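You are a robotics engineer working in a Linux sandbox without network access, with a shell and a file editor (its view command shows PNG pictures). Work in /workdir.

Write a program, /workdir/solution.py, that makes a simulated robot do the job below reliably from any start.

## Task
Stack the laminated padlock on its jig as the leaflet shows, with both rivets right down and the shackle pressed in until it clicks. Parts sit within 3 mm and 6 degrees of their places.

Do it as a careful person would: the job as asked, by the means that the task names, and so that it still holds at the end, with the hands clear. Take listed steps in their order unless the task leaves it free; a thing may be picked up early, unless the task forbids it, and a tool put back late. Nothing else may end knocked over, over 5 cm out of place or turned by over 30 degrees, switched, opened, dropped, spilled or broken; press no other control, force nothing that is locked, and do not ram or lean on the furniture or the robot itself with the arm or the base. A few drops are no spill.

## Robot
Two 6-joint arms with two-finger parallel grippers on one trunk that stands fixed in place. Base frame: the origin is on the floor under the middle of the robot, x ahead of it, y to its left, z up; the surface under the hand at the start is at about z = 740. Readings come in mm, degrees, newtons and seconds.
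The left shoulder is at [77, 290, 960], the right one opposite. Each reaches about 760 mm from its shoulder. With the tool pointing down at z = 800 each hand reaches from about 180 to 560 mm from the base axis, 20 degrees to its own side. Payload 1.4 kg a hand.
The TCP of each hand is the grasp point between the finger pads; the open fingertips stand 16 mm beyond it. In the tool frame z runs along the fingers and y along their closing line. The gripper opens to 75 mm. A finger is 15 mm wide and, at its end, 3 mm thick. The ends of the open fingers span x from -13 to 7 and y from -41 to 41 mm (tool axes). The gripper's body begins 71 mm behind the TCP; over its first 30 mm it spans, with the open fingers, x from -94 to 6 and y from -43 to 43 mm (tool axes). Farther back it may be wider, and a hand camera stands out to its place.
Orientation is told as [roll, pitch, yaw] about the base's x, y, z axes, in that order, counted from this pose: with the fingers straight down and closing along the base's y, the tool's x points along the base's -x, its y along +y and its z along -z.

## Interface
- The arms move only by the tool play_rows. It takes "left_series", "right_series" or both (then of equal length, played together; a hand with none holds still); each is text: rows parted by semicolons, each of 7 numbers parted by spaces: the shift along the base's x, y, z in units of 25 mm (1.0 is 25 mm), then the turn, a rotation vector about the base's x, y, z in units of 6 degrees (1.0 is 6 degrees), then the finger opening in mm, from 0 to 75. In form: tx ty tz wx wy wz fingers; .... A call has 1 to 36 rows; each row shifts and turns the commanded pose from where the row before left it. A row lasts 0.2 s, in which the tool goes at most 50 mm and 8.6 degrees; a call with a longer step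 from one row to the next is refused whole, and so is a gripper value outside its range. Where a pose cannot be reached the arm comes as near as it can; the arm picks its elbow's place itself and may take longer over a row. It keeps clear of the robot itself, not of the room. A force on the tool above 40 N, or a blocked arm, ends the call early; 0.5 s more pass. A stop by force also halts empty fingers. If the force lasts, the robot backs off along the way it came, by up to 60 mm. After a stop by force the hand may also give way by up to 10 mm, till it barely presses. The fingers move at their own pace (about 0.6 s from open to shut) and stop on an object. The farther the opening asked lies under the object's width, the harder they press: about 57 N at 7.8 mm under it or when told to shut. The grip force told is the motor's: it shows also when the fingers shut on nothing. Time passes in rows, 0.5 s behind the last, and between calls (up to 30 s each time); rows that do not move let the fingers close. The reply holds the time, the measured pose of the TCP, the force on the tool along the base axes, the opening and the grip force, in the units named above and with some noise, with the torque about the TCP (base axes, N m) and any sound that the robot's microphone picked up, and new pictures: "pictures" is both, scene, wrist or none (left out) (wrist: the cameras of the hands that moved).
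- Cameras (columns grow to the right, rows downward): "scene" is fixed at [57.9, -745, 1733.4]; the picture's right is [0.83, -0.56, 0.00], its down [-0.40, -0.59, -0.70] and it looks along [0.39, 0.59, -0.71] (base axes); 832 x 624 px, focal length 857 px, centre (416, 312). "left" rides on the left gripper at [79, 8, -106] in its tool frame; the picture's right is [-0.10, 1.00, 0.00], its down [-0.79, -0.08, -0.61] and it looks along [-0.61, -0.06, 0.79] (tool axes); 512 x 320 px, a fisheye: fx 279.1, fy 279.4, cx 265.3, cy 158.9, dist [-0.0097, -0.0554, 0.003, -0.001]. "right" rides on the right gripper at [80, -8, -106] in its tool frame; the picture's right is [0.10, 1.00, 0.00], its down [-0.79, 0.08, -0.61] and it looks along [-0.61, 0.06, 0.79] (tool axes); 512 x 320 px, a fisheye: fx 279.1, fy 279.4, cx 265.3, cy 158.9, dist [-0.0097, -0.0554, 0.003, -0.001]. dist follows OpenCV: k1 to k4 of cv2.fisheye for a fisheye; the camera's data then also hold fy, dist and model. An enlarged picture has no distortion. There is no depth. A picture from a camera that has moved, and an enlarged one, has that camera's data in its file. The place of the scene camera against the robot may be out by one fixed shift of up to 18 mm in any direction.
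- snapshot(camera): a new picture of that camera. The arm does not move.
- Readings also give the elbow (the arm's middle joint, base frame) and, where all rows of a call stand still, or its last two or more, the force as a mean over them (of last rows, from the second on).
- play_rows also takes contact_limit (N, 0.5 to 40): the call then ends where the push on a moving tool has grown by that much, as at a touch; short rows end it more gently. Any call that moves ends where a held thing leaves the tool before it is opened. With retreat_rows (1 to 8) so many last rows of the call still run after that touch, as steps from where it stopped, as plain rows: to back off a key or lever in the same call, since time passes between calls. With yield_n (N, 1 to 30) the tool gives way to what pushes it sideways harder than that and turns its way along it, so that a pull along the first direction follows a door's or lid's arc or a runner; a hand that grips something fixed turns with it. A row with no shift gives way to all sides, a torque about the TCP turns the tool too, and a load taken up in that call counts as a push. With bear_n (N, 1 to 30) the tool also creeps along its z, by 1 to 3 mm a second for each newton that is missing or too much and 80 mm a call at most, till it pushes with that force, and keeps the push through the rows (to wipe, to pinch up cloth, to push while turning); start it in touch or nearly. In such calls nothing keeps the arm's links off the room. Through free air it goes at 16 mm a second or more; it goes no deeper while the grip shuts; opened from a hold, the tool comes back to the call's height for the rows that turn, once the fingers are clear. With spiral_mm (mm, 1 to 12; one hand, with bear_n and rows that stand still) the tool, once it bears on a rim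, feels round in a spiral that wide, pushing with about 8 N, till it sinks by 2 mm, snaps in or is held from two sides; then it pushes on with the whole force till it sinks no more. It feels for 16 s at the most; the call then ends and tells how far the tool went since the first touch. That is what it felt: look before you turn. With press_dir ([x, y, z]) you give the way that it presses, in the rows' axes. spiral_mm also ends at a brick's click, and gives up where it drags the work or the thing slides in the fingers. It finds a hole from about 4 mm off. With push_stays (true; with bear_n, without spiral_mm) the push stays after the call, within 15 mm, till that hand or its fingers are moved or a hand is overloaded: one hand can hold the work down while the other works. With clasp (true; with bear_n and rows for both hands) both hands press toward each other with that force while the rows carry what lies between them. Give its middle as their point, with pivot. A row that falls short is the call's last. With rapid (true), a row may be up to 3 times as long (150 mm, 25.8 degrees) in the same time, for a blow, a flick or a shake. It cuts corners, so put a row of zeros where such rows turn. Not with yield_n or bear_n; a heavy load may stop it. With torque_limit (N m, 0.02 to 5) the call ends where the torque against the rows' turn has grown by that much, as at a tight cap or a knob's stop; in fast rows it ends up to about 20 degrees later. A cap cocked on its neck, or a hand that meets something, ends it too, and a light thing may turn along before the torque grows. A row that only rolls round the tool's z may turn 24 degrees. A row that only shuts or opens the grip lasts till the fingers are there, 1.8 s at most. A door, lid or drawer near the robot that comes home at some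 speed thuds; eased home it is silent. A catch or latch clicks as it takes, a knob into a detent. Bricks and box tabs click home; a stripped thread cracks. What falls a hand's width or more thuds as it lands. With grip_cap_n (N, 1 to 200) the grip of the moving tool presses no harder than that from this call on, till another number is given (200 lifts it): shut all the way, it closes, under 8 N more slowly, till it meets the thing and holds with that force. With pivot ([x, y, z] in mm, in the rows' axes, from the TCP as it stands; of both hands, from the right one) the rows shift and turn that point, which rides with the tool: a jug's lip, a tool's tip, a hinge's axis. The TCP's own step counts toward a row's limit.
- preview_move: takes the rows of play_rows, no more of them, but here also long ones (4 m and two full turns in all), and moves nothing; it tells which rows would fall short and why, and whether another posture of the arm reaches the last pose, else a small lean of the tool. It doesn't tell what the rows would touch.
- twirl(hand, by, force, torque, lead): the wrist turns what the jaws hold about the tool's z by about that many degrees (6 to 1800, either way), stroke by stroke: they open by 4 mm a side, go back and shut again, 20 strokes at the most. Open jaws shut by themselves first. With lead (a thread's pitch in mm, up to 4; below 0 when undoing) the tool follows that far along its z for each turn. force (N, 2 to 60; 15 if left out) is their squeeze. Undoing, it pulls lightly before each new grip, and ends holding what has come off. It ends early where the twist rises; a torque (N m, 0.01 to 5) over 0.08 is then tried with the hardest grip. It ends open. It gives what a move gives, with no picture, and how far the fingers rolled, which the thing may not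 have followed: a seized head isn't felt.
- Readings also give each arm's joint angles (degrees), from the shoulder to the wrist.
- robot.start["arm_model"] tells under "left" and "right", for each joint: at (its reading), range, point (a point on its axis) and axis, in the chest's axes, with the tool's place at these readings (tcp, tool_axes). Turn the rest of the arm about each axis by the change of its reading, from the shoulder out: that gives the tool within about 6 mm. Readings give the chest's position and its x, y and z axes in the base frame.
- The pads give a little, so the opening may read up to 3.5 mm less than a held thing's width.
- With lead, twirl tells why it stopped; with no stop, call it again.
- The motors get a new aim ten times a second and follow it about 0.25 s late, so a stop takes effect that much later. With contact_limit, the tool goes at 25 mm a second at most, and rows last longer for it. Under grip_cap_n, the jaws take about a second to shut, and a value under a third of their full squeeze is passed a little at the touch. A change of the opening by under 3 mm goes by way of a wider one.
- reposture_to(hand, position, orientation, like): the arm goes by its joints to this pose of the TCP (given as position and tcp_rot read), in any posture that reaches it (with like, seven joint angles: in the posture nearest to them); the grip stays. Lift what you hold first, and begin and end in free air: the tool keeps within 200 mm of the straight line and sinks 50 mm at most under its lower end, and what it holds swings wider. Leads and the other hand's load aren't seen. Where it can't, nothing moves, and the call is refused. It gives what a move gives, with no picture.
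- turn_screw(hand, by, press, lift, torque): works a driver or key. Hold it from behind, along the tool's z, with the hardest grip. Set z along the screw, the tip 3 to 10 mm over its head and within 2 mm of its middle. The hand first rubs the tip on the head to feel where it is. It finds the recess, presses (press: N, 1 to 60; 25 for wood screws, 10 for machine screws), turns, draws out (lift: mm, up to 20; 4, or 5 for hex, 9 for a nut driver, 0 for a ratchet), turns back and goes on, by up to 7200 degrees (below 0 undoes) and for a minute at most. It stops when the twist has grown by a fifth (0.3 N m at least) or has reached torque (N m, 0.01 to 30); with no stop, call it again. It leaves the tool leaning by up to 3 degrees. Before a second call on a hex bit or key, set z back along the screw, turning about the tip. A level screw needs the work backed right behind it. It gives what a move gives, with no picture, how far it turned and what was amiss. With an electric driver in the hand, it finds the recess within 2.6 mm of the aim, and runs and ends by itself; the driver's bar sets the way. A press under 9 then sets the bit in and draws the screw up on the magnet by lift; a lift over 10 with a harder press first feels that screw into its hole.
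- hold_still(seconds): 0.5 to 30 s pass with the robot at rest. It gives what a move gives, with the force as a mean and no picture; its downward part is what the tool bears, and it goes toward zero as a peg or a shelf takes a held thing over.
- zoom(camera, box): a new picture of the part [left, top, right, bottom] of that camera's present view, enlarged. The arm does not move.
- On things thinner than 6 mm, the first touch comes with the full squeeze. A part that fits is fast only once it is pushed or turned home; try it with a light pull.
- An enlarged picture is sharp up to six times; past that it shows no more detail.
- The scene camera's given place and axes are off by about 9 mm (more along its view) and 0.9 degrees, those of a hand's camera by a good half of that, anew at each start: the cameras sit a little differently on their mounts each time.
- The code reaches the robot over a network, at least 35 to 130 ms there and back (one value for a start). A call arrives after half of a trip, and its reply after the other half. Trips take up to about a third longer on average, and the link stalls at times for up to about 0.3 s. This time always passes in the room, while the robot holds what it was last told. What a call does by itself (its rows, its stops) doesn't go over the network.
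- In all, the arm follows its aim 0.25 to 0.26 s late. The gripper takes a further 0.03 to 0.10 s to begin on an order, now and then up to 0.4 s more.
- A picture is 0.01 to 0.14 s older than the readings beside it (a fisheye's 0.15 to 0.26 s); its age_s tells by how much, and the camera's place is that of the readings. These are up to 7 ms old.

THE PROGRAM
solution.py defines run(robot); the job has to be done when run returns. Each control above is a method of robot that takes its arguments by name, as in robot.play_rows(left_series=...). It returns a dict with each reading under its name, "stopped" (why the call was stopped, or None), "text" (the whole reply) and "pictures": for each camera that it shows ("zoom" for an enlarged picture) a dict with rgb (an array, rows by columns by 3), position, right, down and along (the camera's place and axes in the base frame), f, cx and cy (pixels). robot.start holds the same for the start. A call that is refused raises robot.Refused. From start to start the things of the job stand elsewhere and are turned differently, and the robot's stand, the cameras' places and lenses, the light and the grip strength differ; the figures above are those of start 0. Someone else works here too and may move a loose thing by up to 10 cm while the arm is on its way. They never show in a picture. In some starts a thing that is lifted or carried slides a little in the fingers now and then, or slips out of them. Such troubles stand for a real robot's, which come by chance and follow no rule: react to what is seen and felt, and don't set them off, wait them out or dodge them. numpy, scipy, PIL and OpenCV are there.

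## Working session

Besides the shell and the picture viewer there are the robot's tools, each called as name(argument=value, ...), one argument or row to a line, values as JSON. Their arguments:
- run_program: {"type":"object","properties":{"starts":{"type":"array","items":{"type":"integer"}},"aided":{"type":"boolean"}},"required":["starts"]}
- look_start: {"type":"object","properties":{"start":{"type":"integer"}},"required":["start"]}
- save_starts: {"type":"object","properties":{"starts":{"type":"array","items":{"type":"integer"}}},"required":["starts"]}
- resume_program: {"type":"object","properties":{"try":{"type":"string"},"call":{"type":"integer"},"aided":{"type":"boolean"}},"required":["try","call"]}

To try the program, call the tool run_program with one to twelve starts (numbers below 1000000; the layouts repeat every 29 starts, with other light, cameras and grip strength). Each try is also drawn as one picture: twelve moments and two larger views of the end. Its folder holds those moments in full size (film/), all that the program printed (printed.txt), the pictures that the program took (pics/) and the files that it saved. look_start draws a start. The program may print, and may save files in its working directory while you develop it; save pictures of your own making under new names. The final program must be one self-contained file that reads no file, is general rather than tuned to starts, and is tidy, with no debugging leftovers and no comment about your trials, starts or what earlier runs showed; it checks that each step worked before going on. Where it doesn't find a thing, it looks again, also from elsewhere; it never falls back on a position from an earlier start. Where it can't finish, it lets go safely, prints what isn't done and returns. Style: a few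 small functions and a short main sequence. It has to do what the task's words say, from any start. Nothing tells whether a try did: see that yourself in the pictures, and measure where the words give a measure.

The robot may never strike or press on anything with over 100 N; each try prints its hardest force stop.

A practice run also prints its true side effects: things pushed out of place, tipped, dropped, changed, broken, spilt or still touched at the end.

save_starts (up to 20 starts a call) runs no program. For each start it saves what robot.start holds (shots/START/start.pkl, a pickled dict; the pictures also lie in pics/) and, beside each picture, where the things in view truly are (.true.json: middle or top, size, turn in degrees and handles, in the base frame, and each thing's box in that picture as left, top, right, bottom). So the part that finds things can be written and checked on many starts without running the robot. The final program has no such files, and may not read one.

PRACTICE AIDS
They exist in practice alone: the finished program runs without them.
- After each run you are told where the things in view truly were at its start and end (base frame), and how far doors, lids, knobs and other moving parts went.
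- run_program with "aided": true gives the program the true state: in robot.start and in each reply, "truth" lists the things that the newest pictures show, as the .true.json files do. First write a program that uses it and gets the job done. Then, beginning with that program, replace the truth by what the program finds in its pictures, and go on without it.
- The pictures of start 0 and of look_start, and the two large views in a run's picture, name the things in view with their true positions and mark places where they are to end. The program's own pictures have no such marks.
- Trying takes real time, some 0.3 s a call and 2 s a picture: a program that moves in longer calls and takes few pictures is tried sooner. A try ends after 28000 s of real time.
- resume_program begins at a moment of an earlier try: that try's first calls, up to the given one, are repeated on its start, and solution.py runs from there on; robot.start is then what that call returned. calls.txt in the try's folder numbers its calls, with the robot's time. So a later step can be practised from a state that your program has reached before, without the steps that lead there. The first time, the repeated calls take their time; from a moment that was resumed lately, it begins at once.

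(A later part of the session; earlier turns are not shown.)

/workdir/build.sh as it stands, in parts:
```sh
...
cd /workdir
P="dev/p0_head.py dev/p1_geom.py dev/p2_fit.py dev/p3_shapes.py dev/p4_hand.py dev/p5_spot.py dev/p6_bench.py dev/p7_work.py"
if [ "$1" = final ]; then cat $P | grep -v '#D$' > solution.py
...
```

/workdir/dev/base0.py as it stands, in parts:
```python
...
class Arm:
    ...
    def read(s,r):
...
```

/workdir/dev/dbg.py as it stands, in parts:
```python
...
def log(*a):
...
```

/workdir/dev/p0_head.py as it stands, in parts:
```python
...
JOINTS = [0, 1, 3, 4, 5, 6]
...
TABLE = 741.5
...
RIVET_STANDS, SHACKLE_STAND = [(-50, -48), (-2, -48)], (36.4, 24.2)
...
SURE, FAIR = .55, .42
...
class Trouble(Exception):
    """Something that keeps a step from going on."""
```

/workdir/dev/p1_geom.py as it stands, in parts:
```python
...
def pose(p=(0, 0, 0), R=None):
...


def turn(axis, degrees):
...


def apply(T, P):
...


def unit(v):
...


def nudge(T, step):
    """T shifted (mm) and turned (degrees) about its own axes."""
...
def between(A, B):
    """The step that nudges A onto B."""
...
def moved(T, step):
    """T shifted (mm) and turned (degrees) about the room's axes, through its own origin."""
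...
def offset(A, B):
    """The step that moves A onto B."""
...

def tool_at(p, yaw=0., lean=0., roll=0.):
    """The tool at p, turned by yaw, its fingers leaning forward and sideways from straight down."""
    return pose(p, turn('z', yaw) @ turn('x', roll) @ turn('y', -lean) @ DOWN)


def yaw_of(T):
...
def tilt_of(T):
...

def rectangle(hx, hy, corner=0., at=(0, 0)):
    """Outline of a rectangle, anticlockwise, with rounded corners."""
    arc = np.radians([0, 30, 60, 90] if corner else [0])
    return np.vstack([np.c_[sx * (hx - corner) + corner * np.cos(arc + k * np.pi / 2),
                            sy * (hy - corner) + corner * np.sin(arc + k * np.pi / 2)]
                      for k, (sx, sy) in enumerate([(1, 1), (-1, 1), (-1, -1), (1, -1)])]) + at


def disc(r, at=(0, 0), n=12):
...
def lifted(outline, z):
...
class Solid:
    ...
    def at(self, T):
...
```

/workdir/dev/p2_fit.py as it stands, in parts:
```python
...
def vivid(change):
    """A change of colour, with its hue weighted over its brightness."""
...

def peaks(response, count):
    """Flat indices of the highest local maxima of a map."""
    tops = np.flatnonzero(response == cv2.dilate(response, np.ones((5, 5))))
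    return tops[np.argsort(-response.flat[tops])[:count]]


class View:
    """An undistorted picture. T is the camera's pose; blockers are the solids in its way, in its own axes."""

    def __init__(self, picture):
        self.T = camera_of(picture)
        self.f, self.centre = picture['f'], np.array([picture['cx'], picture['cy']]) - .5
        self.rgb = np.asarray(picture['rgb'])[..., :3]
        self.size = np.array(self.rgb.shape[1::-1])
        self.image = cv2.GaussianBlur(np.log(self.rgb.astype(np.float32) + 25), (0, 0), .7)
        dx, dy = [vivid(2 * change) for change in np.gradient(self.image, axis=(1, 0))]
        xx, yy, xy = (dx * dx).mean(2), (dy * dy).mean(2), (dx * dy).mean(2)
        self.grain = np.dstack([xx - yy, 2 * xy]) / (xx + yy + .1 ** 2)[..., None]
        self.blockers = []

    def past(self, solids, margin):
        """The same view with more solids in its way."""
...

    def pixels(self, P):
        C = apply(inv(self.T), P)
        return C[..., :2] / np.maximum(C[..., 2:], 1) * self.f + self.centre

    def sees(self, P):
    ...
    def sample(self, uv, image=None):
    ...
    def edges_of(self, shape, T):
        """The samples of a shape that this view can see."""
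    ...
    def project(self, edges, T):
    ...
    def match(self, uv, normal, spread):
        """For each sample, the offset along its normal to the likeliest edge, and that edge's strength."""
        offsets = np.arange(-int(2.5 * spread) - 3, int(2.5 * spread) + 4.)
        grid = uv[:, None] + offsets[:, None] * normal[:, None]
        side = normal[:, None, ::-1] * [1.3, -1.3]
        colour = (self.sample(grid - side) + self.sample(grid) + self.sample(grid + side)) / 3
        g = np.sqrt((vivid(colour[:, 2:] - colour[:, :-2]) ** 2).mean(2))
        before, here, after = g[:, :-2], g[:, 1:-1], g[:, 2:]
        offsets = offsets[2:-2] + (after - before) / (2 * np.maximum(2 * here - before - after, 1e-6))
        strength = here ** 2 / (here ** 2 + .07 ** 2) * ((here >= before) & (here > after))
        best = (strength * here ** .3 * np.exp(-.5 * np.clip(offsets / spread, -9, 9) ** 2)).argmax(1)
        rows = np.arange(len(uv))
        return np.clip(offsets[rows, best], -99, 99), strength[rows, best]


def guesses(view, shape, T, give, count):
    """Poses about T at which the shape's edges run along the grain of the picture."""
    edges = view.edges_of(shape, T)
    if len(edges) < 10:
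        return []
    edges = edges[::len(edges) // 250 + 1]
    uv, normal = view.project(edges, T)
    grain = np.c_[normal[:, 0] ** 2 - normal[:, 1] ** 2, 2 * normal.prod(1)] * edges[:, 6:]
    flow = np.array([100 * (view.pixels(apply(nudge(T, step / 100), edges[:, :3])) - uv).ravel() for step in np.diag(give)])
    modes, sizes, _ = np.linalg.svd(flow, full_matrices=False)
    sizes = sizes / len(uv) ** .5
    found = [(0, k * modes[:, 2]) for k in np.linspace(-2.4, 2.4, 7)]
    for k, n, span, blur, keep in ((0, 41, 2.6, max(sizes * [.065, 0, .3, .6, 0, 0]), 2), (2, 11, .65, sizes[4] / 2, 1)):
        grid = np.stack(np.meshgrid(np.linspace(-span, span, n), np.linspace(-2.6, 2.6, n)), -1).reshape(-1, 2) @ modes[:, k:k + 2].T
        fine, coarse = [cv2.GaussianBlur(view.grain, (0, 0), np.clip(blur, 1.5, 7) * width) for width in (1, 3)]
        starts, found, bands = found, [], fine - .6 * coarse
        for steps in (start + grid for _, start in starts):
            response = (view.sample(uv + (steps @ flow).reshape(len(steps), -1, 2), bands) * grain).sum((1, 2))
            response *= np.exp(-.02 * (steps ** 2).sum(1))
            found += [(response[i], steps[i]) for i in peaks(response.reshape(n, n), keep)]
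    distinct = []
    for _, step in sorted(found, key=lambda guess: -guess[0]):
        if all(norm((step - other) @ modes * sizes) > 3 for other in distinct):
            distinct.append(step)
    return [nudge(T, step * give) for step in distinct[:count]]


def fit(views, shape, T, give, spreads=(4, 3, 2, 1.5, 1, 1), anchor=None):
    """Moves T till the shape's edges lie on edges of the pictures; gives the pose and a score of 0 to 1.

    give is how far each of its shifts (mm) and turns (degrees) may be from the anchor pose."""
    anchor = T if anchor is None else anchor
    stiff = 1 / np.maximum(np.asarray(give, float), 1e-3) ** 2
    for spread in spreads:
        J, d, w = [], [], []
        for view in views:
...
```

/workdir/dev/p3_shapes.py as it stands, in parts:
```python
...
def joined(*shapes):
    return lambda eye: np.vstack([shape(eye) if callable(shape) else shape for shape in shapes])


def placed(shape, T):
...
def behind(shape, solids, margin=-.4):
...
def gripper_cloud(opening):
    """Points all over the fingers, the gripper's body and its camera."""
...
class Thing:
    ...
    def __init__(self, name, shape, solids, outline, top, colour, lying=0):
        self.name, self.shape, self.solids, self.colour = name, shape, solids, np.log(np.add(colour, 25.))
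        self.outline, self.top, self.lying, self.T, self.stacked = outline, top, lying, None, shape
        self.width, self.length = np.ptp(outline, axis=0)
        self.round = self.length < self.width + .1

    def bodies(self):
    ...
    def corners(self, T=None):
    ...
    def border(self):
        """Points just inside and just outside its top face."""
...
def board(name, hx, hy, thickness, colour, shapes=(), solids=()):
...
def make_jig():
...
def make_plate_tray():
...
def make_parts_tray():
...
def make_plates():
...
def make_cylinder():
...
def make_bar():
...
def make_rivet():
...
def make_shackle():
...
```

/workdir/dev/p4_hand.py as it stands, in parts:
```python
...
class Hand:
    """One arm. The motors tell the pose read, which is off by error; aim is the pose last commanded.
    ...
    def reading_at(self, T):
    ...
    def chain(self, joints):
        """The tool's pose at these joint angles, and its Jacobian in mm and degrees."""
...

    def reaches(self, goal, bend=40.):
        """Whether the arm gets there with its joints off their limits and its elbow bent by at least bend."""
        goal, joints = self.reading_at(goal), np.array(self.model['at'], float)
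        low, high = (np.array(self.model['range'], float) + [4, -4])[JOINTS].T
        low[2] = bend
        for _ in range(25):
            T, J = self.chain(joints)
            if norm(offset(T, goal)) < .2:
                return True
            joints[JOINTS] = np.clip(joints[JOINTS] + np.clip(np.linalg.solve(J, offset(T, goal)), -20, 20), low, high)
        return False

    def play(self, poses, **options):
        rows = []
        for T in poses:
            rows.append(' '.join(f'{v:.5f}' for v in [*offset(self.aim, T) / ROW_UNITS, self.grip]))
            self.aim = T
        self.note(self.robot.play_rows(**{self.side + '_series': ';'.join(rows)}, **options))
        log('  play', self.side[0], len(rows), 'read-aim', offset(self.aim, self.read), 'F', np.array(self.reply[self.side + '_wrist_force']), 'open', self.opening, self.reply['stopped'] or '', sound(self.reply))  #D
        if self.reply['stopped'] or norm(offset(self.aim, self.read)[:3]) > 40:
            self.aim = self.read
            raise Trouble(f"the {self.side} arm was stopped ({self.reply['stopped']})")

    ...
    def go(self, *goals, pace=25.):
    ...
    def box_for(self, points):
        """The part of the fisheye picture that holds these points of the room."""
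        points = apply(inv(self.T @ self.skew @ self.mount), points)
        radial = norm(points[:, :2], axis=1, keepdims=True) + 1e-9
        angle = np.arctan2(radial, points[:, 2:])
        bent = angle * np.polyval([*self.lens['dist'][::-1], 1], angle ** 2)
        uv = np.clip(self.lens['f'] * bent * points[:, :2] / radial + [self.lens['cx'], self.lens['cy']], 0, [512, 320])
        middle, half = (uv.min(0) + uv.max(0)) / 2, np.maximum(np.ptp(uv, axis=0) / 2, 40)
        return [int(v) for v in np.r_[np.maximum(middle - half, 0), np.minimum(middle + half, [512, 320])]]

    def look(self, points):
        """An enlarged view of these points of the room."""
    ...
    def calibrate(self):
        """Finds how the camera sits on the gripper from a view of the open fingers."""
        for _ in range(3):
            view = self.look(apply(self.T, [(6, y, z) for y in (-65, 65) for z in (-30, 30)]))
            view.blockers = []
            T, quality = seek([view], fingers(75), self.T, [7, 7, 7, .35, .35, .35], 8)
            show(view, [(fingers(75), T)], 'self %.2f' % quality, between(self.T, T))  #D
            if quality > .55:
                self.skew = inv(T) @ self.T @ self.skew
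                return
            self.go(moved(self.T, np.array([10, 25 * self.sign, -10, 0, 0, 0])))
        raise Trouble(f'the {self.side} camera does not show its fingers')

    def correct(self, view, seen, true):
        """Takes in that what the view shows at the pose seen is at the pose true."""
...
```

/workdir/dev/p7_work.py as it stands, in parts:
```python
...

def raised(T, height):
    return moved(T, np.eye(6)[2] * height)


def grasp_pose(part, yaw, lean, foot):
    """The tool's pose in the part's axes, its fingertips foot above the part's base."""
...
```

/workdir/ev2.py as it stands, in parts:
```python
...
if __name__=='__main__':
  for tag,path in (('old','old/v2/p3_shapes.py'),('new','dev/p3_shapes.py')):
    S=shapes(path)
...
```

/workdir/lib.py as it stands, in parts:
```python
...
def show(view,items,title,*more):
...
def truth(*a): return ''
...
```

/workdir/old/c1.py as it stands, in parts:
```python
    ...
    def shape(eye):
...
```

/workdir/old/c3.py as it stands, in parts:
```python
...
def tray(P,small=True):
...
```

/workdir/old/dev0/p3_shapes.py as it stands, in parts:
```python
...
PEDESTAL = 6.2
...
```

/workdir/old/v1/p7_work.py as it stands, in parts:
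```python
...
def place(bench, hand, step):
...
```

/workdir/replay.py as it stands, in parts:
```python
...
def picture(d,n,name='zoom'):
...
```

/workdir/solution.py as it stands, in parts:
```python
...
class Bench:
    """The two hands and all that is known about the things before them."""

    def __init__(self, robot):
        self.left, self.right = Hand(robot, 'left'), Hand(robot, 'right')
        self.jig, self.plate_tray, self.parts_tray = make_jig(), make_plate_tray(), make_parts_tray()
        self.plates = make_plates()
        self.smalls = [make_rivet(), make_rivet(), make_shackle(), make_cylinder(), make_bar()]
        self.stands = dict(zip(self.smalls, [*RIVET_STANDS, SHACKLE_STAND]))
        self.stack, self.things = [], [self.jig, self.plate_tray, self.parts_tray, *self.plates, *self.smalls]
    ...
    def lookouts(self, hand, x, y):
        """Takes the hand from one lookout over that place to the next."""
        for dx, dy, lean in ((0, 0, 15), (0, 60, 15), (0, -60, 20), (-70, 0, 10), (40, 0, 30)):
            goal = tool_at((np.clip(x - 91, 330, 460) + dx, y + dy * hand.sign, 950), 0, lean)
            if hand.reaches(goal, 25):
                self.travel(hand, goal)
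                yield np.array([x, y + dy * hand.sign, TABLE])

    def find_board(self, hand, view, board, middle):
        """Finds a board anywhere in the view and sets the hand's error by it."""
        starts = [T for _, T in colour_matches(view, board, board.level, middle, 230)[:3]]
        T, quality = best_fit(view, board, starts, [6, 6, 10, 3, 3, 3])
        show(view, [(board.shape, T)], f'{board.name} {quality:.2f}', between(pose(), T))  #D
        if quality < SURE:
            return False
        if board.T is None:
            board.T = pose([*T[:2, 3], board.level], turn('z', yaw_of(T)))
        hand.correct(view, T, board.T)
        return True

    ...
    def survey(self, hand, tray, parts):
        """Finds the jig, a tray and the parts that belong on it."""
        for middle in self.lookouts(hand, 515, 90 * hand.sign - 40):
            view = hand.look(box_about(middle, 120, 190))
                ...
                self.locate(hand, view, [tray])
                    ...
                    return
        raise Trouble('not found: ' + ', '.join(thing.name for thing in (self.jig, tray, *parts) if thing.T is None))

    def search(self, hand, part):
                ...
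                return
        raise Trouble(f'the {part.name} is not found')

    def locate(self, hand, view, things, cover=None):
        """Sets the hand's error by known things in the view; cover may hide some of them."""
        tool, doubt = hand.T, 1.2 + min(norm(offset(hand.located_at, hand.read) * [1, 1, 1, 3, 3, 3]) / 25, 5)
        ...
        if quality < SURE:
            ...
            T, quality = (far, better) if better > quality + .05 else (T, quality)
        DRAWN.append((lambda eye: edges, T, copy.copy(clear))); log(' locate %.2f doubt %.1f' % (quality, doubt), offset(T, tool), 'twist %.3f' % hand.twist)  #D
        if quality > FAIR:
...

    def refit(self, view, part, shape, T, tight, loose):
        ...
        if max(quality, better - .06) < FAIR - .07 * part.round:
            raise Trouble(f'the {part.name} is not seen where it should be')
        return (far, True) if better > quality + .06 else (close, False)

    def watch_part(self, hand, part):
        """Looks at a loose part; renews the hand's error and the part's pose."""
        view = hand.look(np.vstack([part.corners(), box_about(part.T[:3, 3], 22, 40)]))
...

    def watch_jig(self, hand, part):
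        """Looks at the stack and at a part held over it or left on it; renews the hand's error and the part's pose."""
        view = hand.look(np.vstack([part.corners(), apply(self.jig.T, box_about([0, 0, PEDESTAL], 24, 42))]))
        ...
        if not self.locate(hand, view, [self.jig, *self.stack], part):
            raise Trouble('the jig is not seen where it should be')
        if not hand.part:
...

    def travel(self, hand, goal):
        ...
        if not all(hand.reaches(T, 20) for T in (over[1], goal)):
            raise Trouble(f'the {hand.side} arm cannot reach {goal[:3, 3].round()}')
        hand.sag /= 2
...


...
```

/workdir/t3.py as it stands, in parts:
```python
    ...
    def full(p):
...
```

```bash
cd /workdir; python - <<'EOF'
import re
p='dev/p2_fit.py'; s=open(p).read()
s=s.replace('''def peaks(response, count):''','''def grain_of(image):
    """For each pixel, the direction across its edge, as cosine and sine of the doubled angle; 0 where there is none."""
    dx, dy = [vivid(2 * change) for change in np.gradient(image, axis=(1, 0))]
    xx, yy, xy = (dx * dx).mean(2), (dy * dy).mean(2), (dx * dy).mean(2)
    return np.dstack([xx - yy, 2 * xy]) / (xx + yy + .1 ** 2)[..., None]


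def doubled(normal):
    return np.c_[normal[:, 0] ** 2 - normal[:, 1] ** 2, 2 * normal.prod(1)]


def bands(grain, blur):
    return cv2.GaussianBlur(grain, (0, 0), blur) - .6 * cv2.GaussianBlur(grain, (0, 0), 3 * blur)


def peaks(response, count, apart=5):''').replace("np.ones((5, 5))","np.ones((apart, apart))")
s=s.replace('''        dx, dy = [vivid(2 * change) for change in np.gradient(self.image, axis=(1, 0))]
        xx, yy, xy = (dx * dx).mean(2), (dy * dy).mean(2), (dx * dy).mean(2)
        self.grain = np.dstack([xx - yy, 2 * xy]) / (xx + yy + .1 ** 2)[..., None]
        self.blockers = []
''','''        self.grain, self.free, self.blockers = grain_of(self.image), np.ones(self.rgb.shape[:2], np.float32), []
''')
s=s.replace('''    def pixels(self, P):''','''    def without(self, shape):
        """The same view with the edges struck out that a shape in the room accounts for."""
        view, edges = copy.copy(self), self.edges_of(shape, pose())
        view.free = self.free.copy()
        width = 2 + 1.2 * self.f / norm(edges[:, :3] - self.T[:3, 3], axis=1)
        for a, b, w in zip(*[self.pixels(edges[:, :3] + k * edges[:, 3:6]).round().astype(int).tolist() for k in (-1.2, 1.2)], width):
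            cv2.line(view.free, a, b, 0, int(w))
        view.grain = self.grain * view.free[..., None]
        return view

    def pixels(self, P):''')
s=s.replace('''        strength = here ** 2 / (here ** 2 + .07 ** 2) * ((here >= before) & (here > after))
''','''        strength = here ** 2 / (here ** 2 + .07 ** 2) * ((here >= before) & (here > after)) * self.sample(grid[:, 2:-2], self.free)
''')
s=s.replace('''    """An undistorted picture. T is the camera's pose; blockers are the solids in its way, in its own axes."""''','''    """An undistorted picture.

    T is the camera's pose, blockers are the solids in its way, in its own axes, and free the pixels whose edges count."""''')
s=s.replace("grain = np.c_[normal[:, 0] ** 2 - normal[:, 1] ** 2, 2 * normal.prod(1)] * edges[:, 6:]","grain = doubled(normal) * edges[:, 6:]")
s=s.replace('''        fine, coarse = [cv2.GaussianBlur(view.grain, (0, 0), np.clip(blur, 1.5, 7) * width) for width in (1, 3)]
        starts, found, bands = found, [], fine - .6 * coarse
''','''        starts, found, image = found, [], bands(view.grain, np.clip(blur, 1.5, 7))
''').replace("-1, 2), bands) * grain)","-1, 2), image) * grain)")
i=s.index('def fit(views')
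s=s[:i]+'''def fit(view, shape, T, give, anchor):
    """Moves T till the shape's edges lie on edges of the picture; gives the pose and its score.

    give is how far each of its shifts (mm) and turns (degrees) may be from the anchor pose."""
    stiff = 1 / np.maximum(give, 1e-3) ** 2
    for spread in (6, 4, 3, 2, 1.5, 1, 1):
        edges = view.edges_of(shape, T)
        if len(edges) < 4:
            return T, 0.
        uv, normal = view.project(edges, T)
        gap, strength = view.match(uv, normal, spread)
        M = inv(view.T) @ T
        C = apply(M, edges[:, :3])
        push = np.c_[normal, -(normal * C[:, :2]).sum(1) / C[:, 2]] * view.f / C[:, 2:] @ M[:3, :3]
        J, step, away = np.c_[push, np.radians(np.cross(edges[:, :3], push))], np.zeros(6), between(anchor, T)
        for scale in np.array([1.5, 1, .7, .5, .5]) * spread:
            trust = strength * edges[:, 6] / (1 + ((gap - J @ step) / scale) ** 2) ** 2 / (1 + .5 * spread ** 2)
            step = np.linalg.solve(J.T * trust @ J + np.diag(stiff), J.T @ (trust * gap) - stiff * away)
        T = nudge(T, step)
    return T, score(view, shape, T)


def score(view, shape, T):
    """The share of the shape's visible edges that lie on edges of the picture."""
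    edges = view.edges_of(shape, T)
    if not len(edges):
        return 0.
    gap, strength = view.match(*view.project(edges, T), 1.)
    return edges[:, 6] @ (strength * np.exp(-.5 * (gap / .9) ** 2)) / (edges[:, 6].sum() + 8)


def best(fits):
    return max(fits, key=lambda found: found[1], default=(None, 0.))


def seek(view, shape, T, give, count=4):
    """Like fit, for a shape that may lie farther from T than its edges lie from other edges."""
    give = np.asarray(give, float)
    return best(fit(view, shape, start, give, T) for start in [T, *guesses(view, shape, T, give, count)])
'''
open(p,'w').write(s)

p='dev/p3_shapes.py'; s=open(p).read()
s=s.replace('''        self.round = self.length < self.width + .1
''','''        self.round, self.middle = self.length < self.width + .1, np.array([0, 0, top / 2])
''')
open(p,'w').write(s)

p='dev/p4_hand.py'; s=open(p).read()
a=s.index('    def reaches('); b=s.index('    def play(')
s=s[:a]+'''    def bend(self, goal):
        """How far the elbow is bent at that pose; 0 if the arm does not get there with its joints off their limits."""
        goal, joints = self.reading_at(goal), np.array(self.model['at'], float)
        low, high = (np.array(self.model['range'], float) + [4, -4])[JOINTS].T
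        low[2] = 15
        for _ in range(16):
            T, J = self.chain(joints)
            if norm(offset(T, goal)) < .2:
                return joints[3]
            joints[JOINTS] = np.clip(joints[JOINTS] + np.clip(np.linalg.solve(J, offset(T, goal)), -20, 20), low, high)
        return 0

    def strain(self, goal):
        """A cost that grows as the arm nears full stretch, where it no longer follows well."""
        bend = self.bend(goal)
        return max(0, 52 - bend) / 4 if bend > 36 else np.inf

'''+s[b:]
s=s.replace("seek([view], fingers","seek(view, fingers")
s=s.replace("angle = np.arctan2(radial, points[:, 2:])","angle = np.minimum(np.arctan2(radial, points[:, 2:]), 1.1)")
open(p,'w').write(s)
EOF
cat > dev/p5_spot.py <<'EOF'


# ---------------------------------------------------------------- finding things

def bodies_of(things):
    return [body for thing in things for body in thing.bodies()]


def box_about(p, hx, hy):
    return lifted(rectangle(hx, hy, at=p[:2]), p[2])


def plan_about(middle, level, reach, pitch):
    """A level square grid of points."""
    steps = np.arange(-reach, reach, pitch)
    return np.dstack([*np.meshgrid(steps + middle[0], steps + middle[1]), np.full((len(steps),) * 2, level)])


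def matches(plan, turns, maps, anchor, apart):
    """The poses at which the maps, one for each turn, peak; anchor is the thing's point that lies on the plan."""
    which, response = np.argmax(maps, 0), np.max(maps, 0)
    found = [k for k in peaks(response, 6, apart) if response.flat[k] > .4 * response.max()]
    return [pose(plan.reshape(-1, 3)[k], turns[which.flat[k]]) @ pose(-np.array(anchor)) for k in found]


def colour_matches(view, thing, level, middle, reach):
    """Level poses within reach of middle at which the thing's top face stands out by its colour."""
    pitch = np.clip(thing.width / 14, 1.5, 3)
    plan = plan_about(middle, level + thing.top, reach, pitch)
    n, shade = len(plan), view.sample(view.pixels(plan)) - thing.colour
    grey = shade.mean(2, keepdims=True)
    unlike = ((shade - grey) ** 2).sum(2) / (.12 + .2 * thing.colour.std()) ** 2 + (grey[..., 0] / .45) ** 2
    like = np.float32(np.where(view.sees(plan.reshape(-1, 3)).reshape(n, n), np.exp(-.5 * unlike), .15))
    turns, maps = [turn('z', yaw) for yaw in ([0] if thing.round else range(-85, 91, 5))], []
    for R in turns:
        shifts = np.round(np.array(thing.border()) @ R.T / pitch).astype(int)
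        pad = np.abs(shifts).max()
        padded = np.pad(like, pad, constant_values=.15)
        inside, outside = [sum(padded[pad + y:, pad + x:][:n, :n] for x, y, _ in shift) / len(shift) for shift in shifts]
        maps.append(inside - outside)
    return matches(plan, turns, maps, (0, 0, thing.top), 9)


def outline_matches(view, part, level, middle, reach):
    """Poses within reach of middle at which the outline of the fallen part runs along edges of the picture."""
    pitch, centre = .6, np.r_[middle[:2], level]
    plan, eye = plan_about(middle, level, reach, pitch), view.T[:3, 3] - centre
    uv, half = view.pixels(plan), int((.6 * part.top + 15) / pitch)
    shown = view.sample(uv, view.free) * view.sees(plan.reshape(-1, 3)).reshape(uv.shape[:2])
    grain = bands(grain_of(view.sample(uv)) * shown[..., None], 1.2 + part.length / 40)
    turns, maps = [turn('z', yaw) @ turn('y', part.lying) for yaw in range(0, 360, 8)], []
    for R in turns:
        edges, stencil = placed(part.shape, pose(-R @ part.middle, R))(eye), np.zeros((2 * half + 1, 2 * half + 1, 2), np.float32)
        here, ahead = [(P - (P - eye) * P[:, 2:] / (P[:, 2:] - eye[2]))[:, :2] for P in (edges[:, :3], edges[:, :3] + .1 * edges[:, 3:6])]
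        np.add.at(stencil, tuple(np.round(here[:, ::-1] / pitch + half).astype(int).T), -doubled(unit(ahead - here)) * edges[:, 6:])
        maps.append(sum(cv2.filter2D(grain[..., k], -1, stencil[..., k], borderType=cv2.BORDER_CONSTANT) for k in (0, 1)) / edges[:, 6].sum())
    return matches(plan, turns, maps, part.middle, 21)


def landed(view, part, T, solids):
    """T slid down the line of sight till the part lies on what is under its middle."""
    middle, base = apply(T, part.middle), part.corners(T)[:, 2].min()
    sight = view.T[:3, 3] - middle
    shifts = np.outer(TABLE + np.arange(0, 50, .2) - base, sight / sight[2])
    free = view.sees(middle + shifts)
    for solid in solids:
        free &= solid.gap([*middle[:2], base + .1] + shifts) > 0
    return pose(shifts[free.argmax()]) @ T


def seek_part(view, part, T, give, count, tilt=(0, 0)):
    """Like seek, with give and tilt about level axes through the part's middle."""
    level = pose(apply(T, part.middle))
    own = pose(R=turn('xy', tilt)) @ inv(level) @ T
    found, quality = seek(view, placed(part.shape, own), level, give, count)
    return found @ own, quality


def scrutinise(view, part, T, give):
    """The part's pose near T; it is taken for tilted only if that fits clearly better."""
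    plain = seek_part(view, part, T, give, 3)
    tilted, quality = best(seek_part(view, part, T, [4, 4, 6, 10, 10, 10], 2, tilt) for tilt in [(0, 0), *disc(22, n=6)])
    log('  scrutinise', part.name, '%.2f' % plain[1], between(T, plain[0]), '%.2f' % quality, between(T, tilted))  #D
    return best([plain, (tilted, quality - .05)])
EOF
cat > dev/p6_bench.py <<'EOF'


class Bench:
    """The two hands and all that is known about the things before them."""

    def __init__(self, robot):
        self.left, self.right = Hand(robot, 'left'), Hand(robot, 'right')
        self.jig, self.plate_tray, self.parts_tray = make_jig(), make_plate_tray(), make_parts_tray()
        self.plates = make_plates()
        self.smalls = [make_rivet(), make_rivet(), make_shackle(), make_cylinder(), make_bar()]
        self.stands = dict(zip(self.smalls, [*RIVET_STANDS, SHACKLE_STAND]))
        self.stack, self.things = [], [self.jig, self.plate_tray, self.parts_tray, *self.plates, *self.smalls]

    def near(self, point, reach, but=None):
        known = [thing for thing in self.things if thing.T is not None and thing is not but]
        return [thing for thing in known if norm(thing.T[:2, 3] - point[:2]) < reach + thing.length * .6]

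    def travel(self, hand, goal):
        """Takes the hand to goal, clear over all that stands between."""
        load = np.vstack([gripper_cloud(hand.grip), *([hand.part.corners(hand.hold)] if hand.part else [])])
        boxes = np.array([(body.corners.min(0), body.corners.max(0)) for body in bodies_of(self.near(goal[:3, 3], 600, hand.part))]).reshape(-1, 2, 3)
        way = offset(hand.T, goal)
        line, levels = [moved(hand.T, way * share) for share in np.linspace(0, 1, int(norm(way * [1, 1, 0, 2, 2, 2]) / 25) + 2)], []
        for T in line:
            P = apply(T, load)
            over = ((P[:, None, :2] > boxes[:, 0, :2] - 25) & (P[:, None, :2] < boxes[:, 1, :2] + 25)).all(2)
            levels.append(T[2, 3] + max(0, ((over * boxes[:, 1, 2]).max(1, initial=TABLE) + 20 - P[:, 2]).max()))
        rising, falling = [np.maximum.accumulate(np.maximum(z, z[1:] + z[-1:])) for z in (levels, levels[::-1])]
        line = [raised(T, z - T[2, 3]) for T, z in zip(line, np.minimum(rising, falling[::-1]))]
        if min(hand.bend(line[-1]), hand.bend(goal)) < 22:
            raise Trouble(f'the {hand.side} arm cannot reach {goal[:3, 3].round()}')
        hand.sag /= 2
        hand.go(*line, goal)

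    def park(self, hand):
        if hand.sign * hand.T[1, 3] < 290:
            self.travel(hand, tool_at((350, 310 * hand.sign, 920), 0, 15))

    def make_room(self, hand):
        self.park(self.left if hand is self.right else self.right)
        return hand

    def side_of(self, point):
        return self.left if point[1] > self.jig.T[1, 3] else self.right

    def lookouts(self, hand, middle):
        """Takes the hand from one lookout over that place to the next."""
        for dx, dy, lean in ((0, 0, 15), (0, 60, 15), (0, -60, 20), (-70, 0, 10), (40, 0, 30)):
            goal = tool_at((np.clip(middle[0] - 91, 290, 460) + dx, middle[1] + dy * hand.sign, 950), 0, lean)
            if hand.bend(goal) > 25:
                self.travel(hand, goal)
                yield

    def locate(self, hand, view, things, cover=None):
        """Sets the hand's error by known things in the view; cover may hide some of them."""
        tool, doubt = hand.T, 1.2 + min(norm(offset(hand.located_at, hand.read) * [1, 1, 1, 3, 3, 3]) / 25, 5)
        buried = [thing for thing in self.stack if thing in self.plates][:-1]
        shapes = [placed(thing.stacked if thing in self.stack else thing.shape, thing.T) for thing in things if thing not in buried]
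        edges = placed(behind(joined(*shapes), bodies_of(things)), inv(tool))(apply(inv(tool), view.T[:3, 3]))
        clear, T, quality = view.past(cover.bodies(), 1.5) if cover else view, tool, 0
        for wider, count in ((0, 4), (4, 8), (12, 12)):
            if quality < SURE:
                found, better = seek(clear, joined(edges), tool, (doubt + wider) * np.array([1, 1, 1, .3, .3, .3]), count)
                T, quality = (found, better) if better > quality + .05 else (T, quality)
        DRAWN.append((joined(edges), T, copy.copy(clear))); log(' locate %.2f doubt %.1f' % (quality, doubt), offset(T, tool), 'twist %.3f' % hand.twist)  #D
        if quality < (FAIR if norm(offset(T, tool)[:3]) < 2 * doubt + 2 else SURE):
            return False
        hand.correct(view, T, tool)
        return True

    def overlook(self, hand, middle, reach, but):
        """A wide view about middle, by which the hand's error is set."""
        view = hand.look(box_about(middle, reach, reach))
        self.locate(hand, view, self.near(middle, 1.5 * reach, but), hand.part)
        show(view, DRAWN, 'overlook')  #D
        return view

    def find_board(self, hand, view, board, middle):
        """Finds a board anywhere in the view and sets the hand's error by it."""
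        starts = colour_matches(view, board, board.level, middle, 230)[:3]
        T, quality = best(seek(view, board.shape, T, [6, 6, 10, 3, 3, 3], 2) for T in starts)
        show(view, [(board.shape, T)] if starts else [], f'{board.name} {quality:.2f}', between(pose(), T) if starts else '')  #D
        if quality < SURE:
            return False
        if board.T is None:
            board.T = pose([*T[:2, 3], board.level], turn('z', yaw_of(T)))
        hand.correct(view, T, board.T)
        return True

    def sightings(self, view, part, middle, reach, seats):
        """Likely poses of a part, each with its give: in its stand, in these seats, or loose within reach of middle."""
        stands = [self.parts_tray.T @ pose([*self.stands[part], 0])] if part in self.stands else []
        yield from [(T, [1, 1, .5, 2.5, 2.5, 2]) for T in stands] + [(T, [1, 1, 3, 2, 2, 2]) for T in seats]
        solids, give = bodies_of(self.near(middle, reach, part)), [3, 3, .1, 0, 0, 6]
        for finder in [colour_matches] * (not stands) + [outline_matches] * bool(part.lying):
            fits = [seek_part(view, part, landed(view, part, T, solids), give, 2) for T in finder(view, part, TABLE + 12, middle, reach)]
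            log('  sightings', [(apply(T, part.middle).round().tolist(), round(float(q), 2)) for T, q in fits])  #D
            yield from [(T, give) for T, _ in sorted(fits, key=lambda found: -found[1])[:3]]

    def find_part(self, hand, view, part, middle, reach, seats=()):
        """Takes a close look at each likely place of a part; edges of known things do not count for it."""
        others = self.near(middle, 1.5 * reach, part)
        solids, fits = bodies_of(others), []
        known = behind(joined(*[placed(thing.shape, thing.T) for thing in others]), solids)
        view = view.without(known).past(solids, -.8)
        for T, give in self.sightings(view, part, middle, reach, seats):
            if len(view.edges_of(part.shape, T)) > 20:
                close = hand.look(np.vstack([part.corners(T), box_about(apply(T, part.middle), 30, 30)]))
                fits.append(scrutinise(close.without(known).past(solids, -.8), part, T, give))
                show(close, [(part.shape, fits[-1][0])], f'{part.name} {fits[-1][1]:.2f}', apply(fits[-1][0], part.middle), 'tilt %.0f' % tilt_of(fits[-1][0]), truth(part, fits[-1][0]))  #D
                if fits[-1][1] > SURE:
                    break
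        T, quality = best(fits)
        if quality > FAIR:
            part.T = T
        return quality > FAIR

    def survey(self, hand, tray, parts):
        """Finds the jig, a tray and the parts that belong on it."""
        middle = np.array([515, 90 * hand.sign - 40, TABLE])
        for _ in self.lookouts(hand, middle):
            view = hand.look(box_about(middle, 140, 220))
            if self.find_board(hand, view, self.jig, middle) & self.find_board(hand, view, tray, middle):
                view = self.overlook(hand, tray.T[:3, 3], 110, None)
                if all([self.find_part(hand, view, part, tray.T[:3, 3], 150) for part in parts if part.T is None]):
                    return
        raise Trouble('not found: ' + ', '.join(thing.name for thing in (self.jig, tray, *parts) if thing.T is None))

    def search(self, part, place, seats=()):
        """Finds a part anew, first about that place and then farther off."""
        for middle in lifted(np.vstack([place[:2], disc(170, place[:2], 6)]), TABLE):
            hand = self.make_room(self.side_of(middle))
            for _ in self.lookouts(hand, middle):
                if self.find_part(hand, self.overlook(hand, middle, 130, part), part, middle, 150, seats):
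                    return
        raise Trouble(f'the {part.name} is not found')

    def refit(self, view, part, shape, T, tight, loose, margin=.06):
        """The pose of the part's shape near T, and whether it is far off; it takes a clearly better fit to believe that."""
        view = view.past(bodies_of(self.near(T[:3, 3], 60, part)), -.4)
        close, quality = seek(view, shape, T, tight, 1)
        far, better = seek(view, shape, T, loose)
        log(' refit', part.name, '%.2f' % quality, between(T, close), '%.2f' % better, between(T, far))  #D
        DRAWN.append((shape, far if better > quality + margin else close, copy.copy(view)))  #D
        if len(view.edges_of(shape, T)) < 12:
            return T, False
        if max(quality, better - margin) < FAIR - .07 * part.round:
            raise Trouble(f'the {part.name} is not seen where it should be')
        return (far, True) if better > quality + margin else (close, False)

    def watch_part(self, hand, part):
        """Looks at a loose part; renews the hand's error and the part's pose."""
        level = pose(apply(part.T, part.middle))
        view, own = hand.look(np.vstack([part.corners(), box_about(level[:3, 3], 22, 40)])), inv(level) @ part.T
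        self.locate(hand, view, self.near(level[:3, 3], 70))
        part.T = self.refit(view, part, placed(part.shape, own), level, [1, 1, .1, .2, .2, 1.5], [4, 4, 2, 5, 5, 6])[0] @ own

    def watch_jig(self, hand, part):
        """Looks at the stack and at a part held over it or left on it; renews the hand's error and the part's pose."""
        view = hand.look(np.vstack([part.corners(), apply(self.jig.T, box_about([0, 0, PEDESTAL], 24, 42))]))
        if hand.part:
            part.T, slid = self.refit(view, part, part.shape, hand.T @ hand.taken, [.7, .3, .7, .5, 2, .4], [4, 1, 4, 2, 10, 1.5], .1)
            hand.hold = inv(hand.T) @ part.T
            hand.taken = hand.hold if slid else hand.taken
        if not self.locate(hand, view, [self.jig, *self.stack], part):
            raise Trouble('the jig is not seen where it should be')
        if not hand.part:
            part.T, _ = self.refit(view, part, part.stacked, part.T, [.4, .4, .5, .3, .3, .7], [.6, .6, 4, 4, 4, 2])
EOF
python - <<'EOF'
p='/workdir/dev/p1_geom.py'; s=open(p).read()
s=s.replace('''def tool_at(''','''def raised(T, height):
    return pose((0, 0, height)) @ T


def tool_at(''')
s=s.replace('''def rectangle(''','''def angle_between(a, b):
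    return np.degrees(np.arccos(np.clip(np.dot(a, b), -1, 1)))


def rectangle(''',1)
open(p,'w').write(s)
p='/workdir/dev/p3_shapes.py'; s=open(p).read()
s=s.replace("np.vstack([shape(eye) if callable(shape) else shape for shape in shapes])","np.vstack([np.zeros((0, 7))] + [shape(eye) if callable(shape) else shape for shape in shapes])")
open(p,'w').write(s)
EOF
```

```text
(no output)
```

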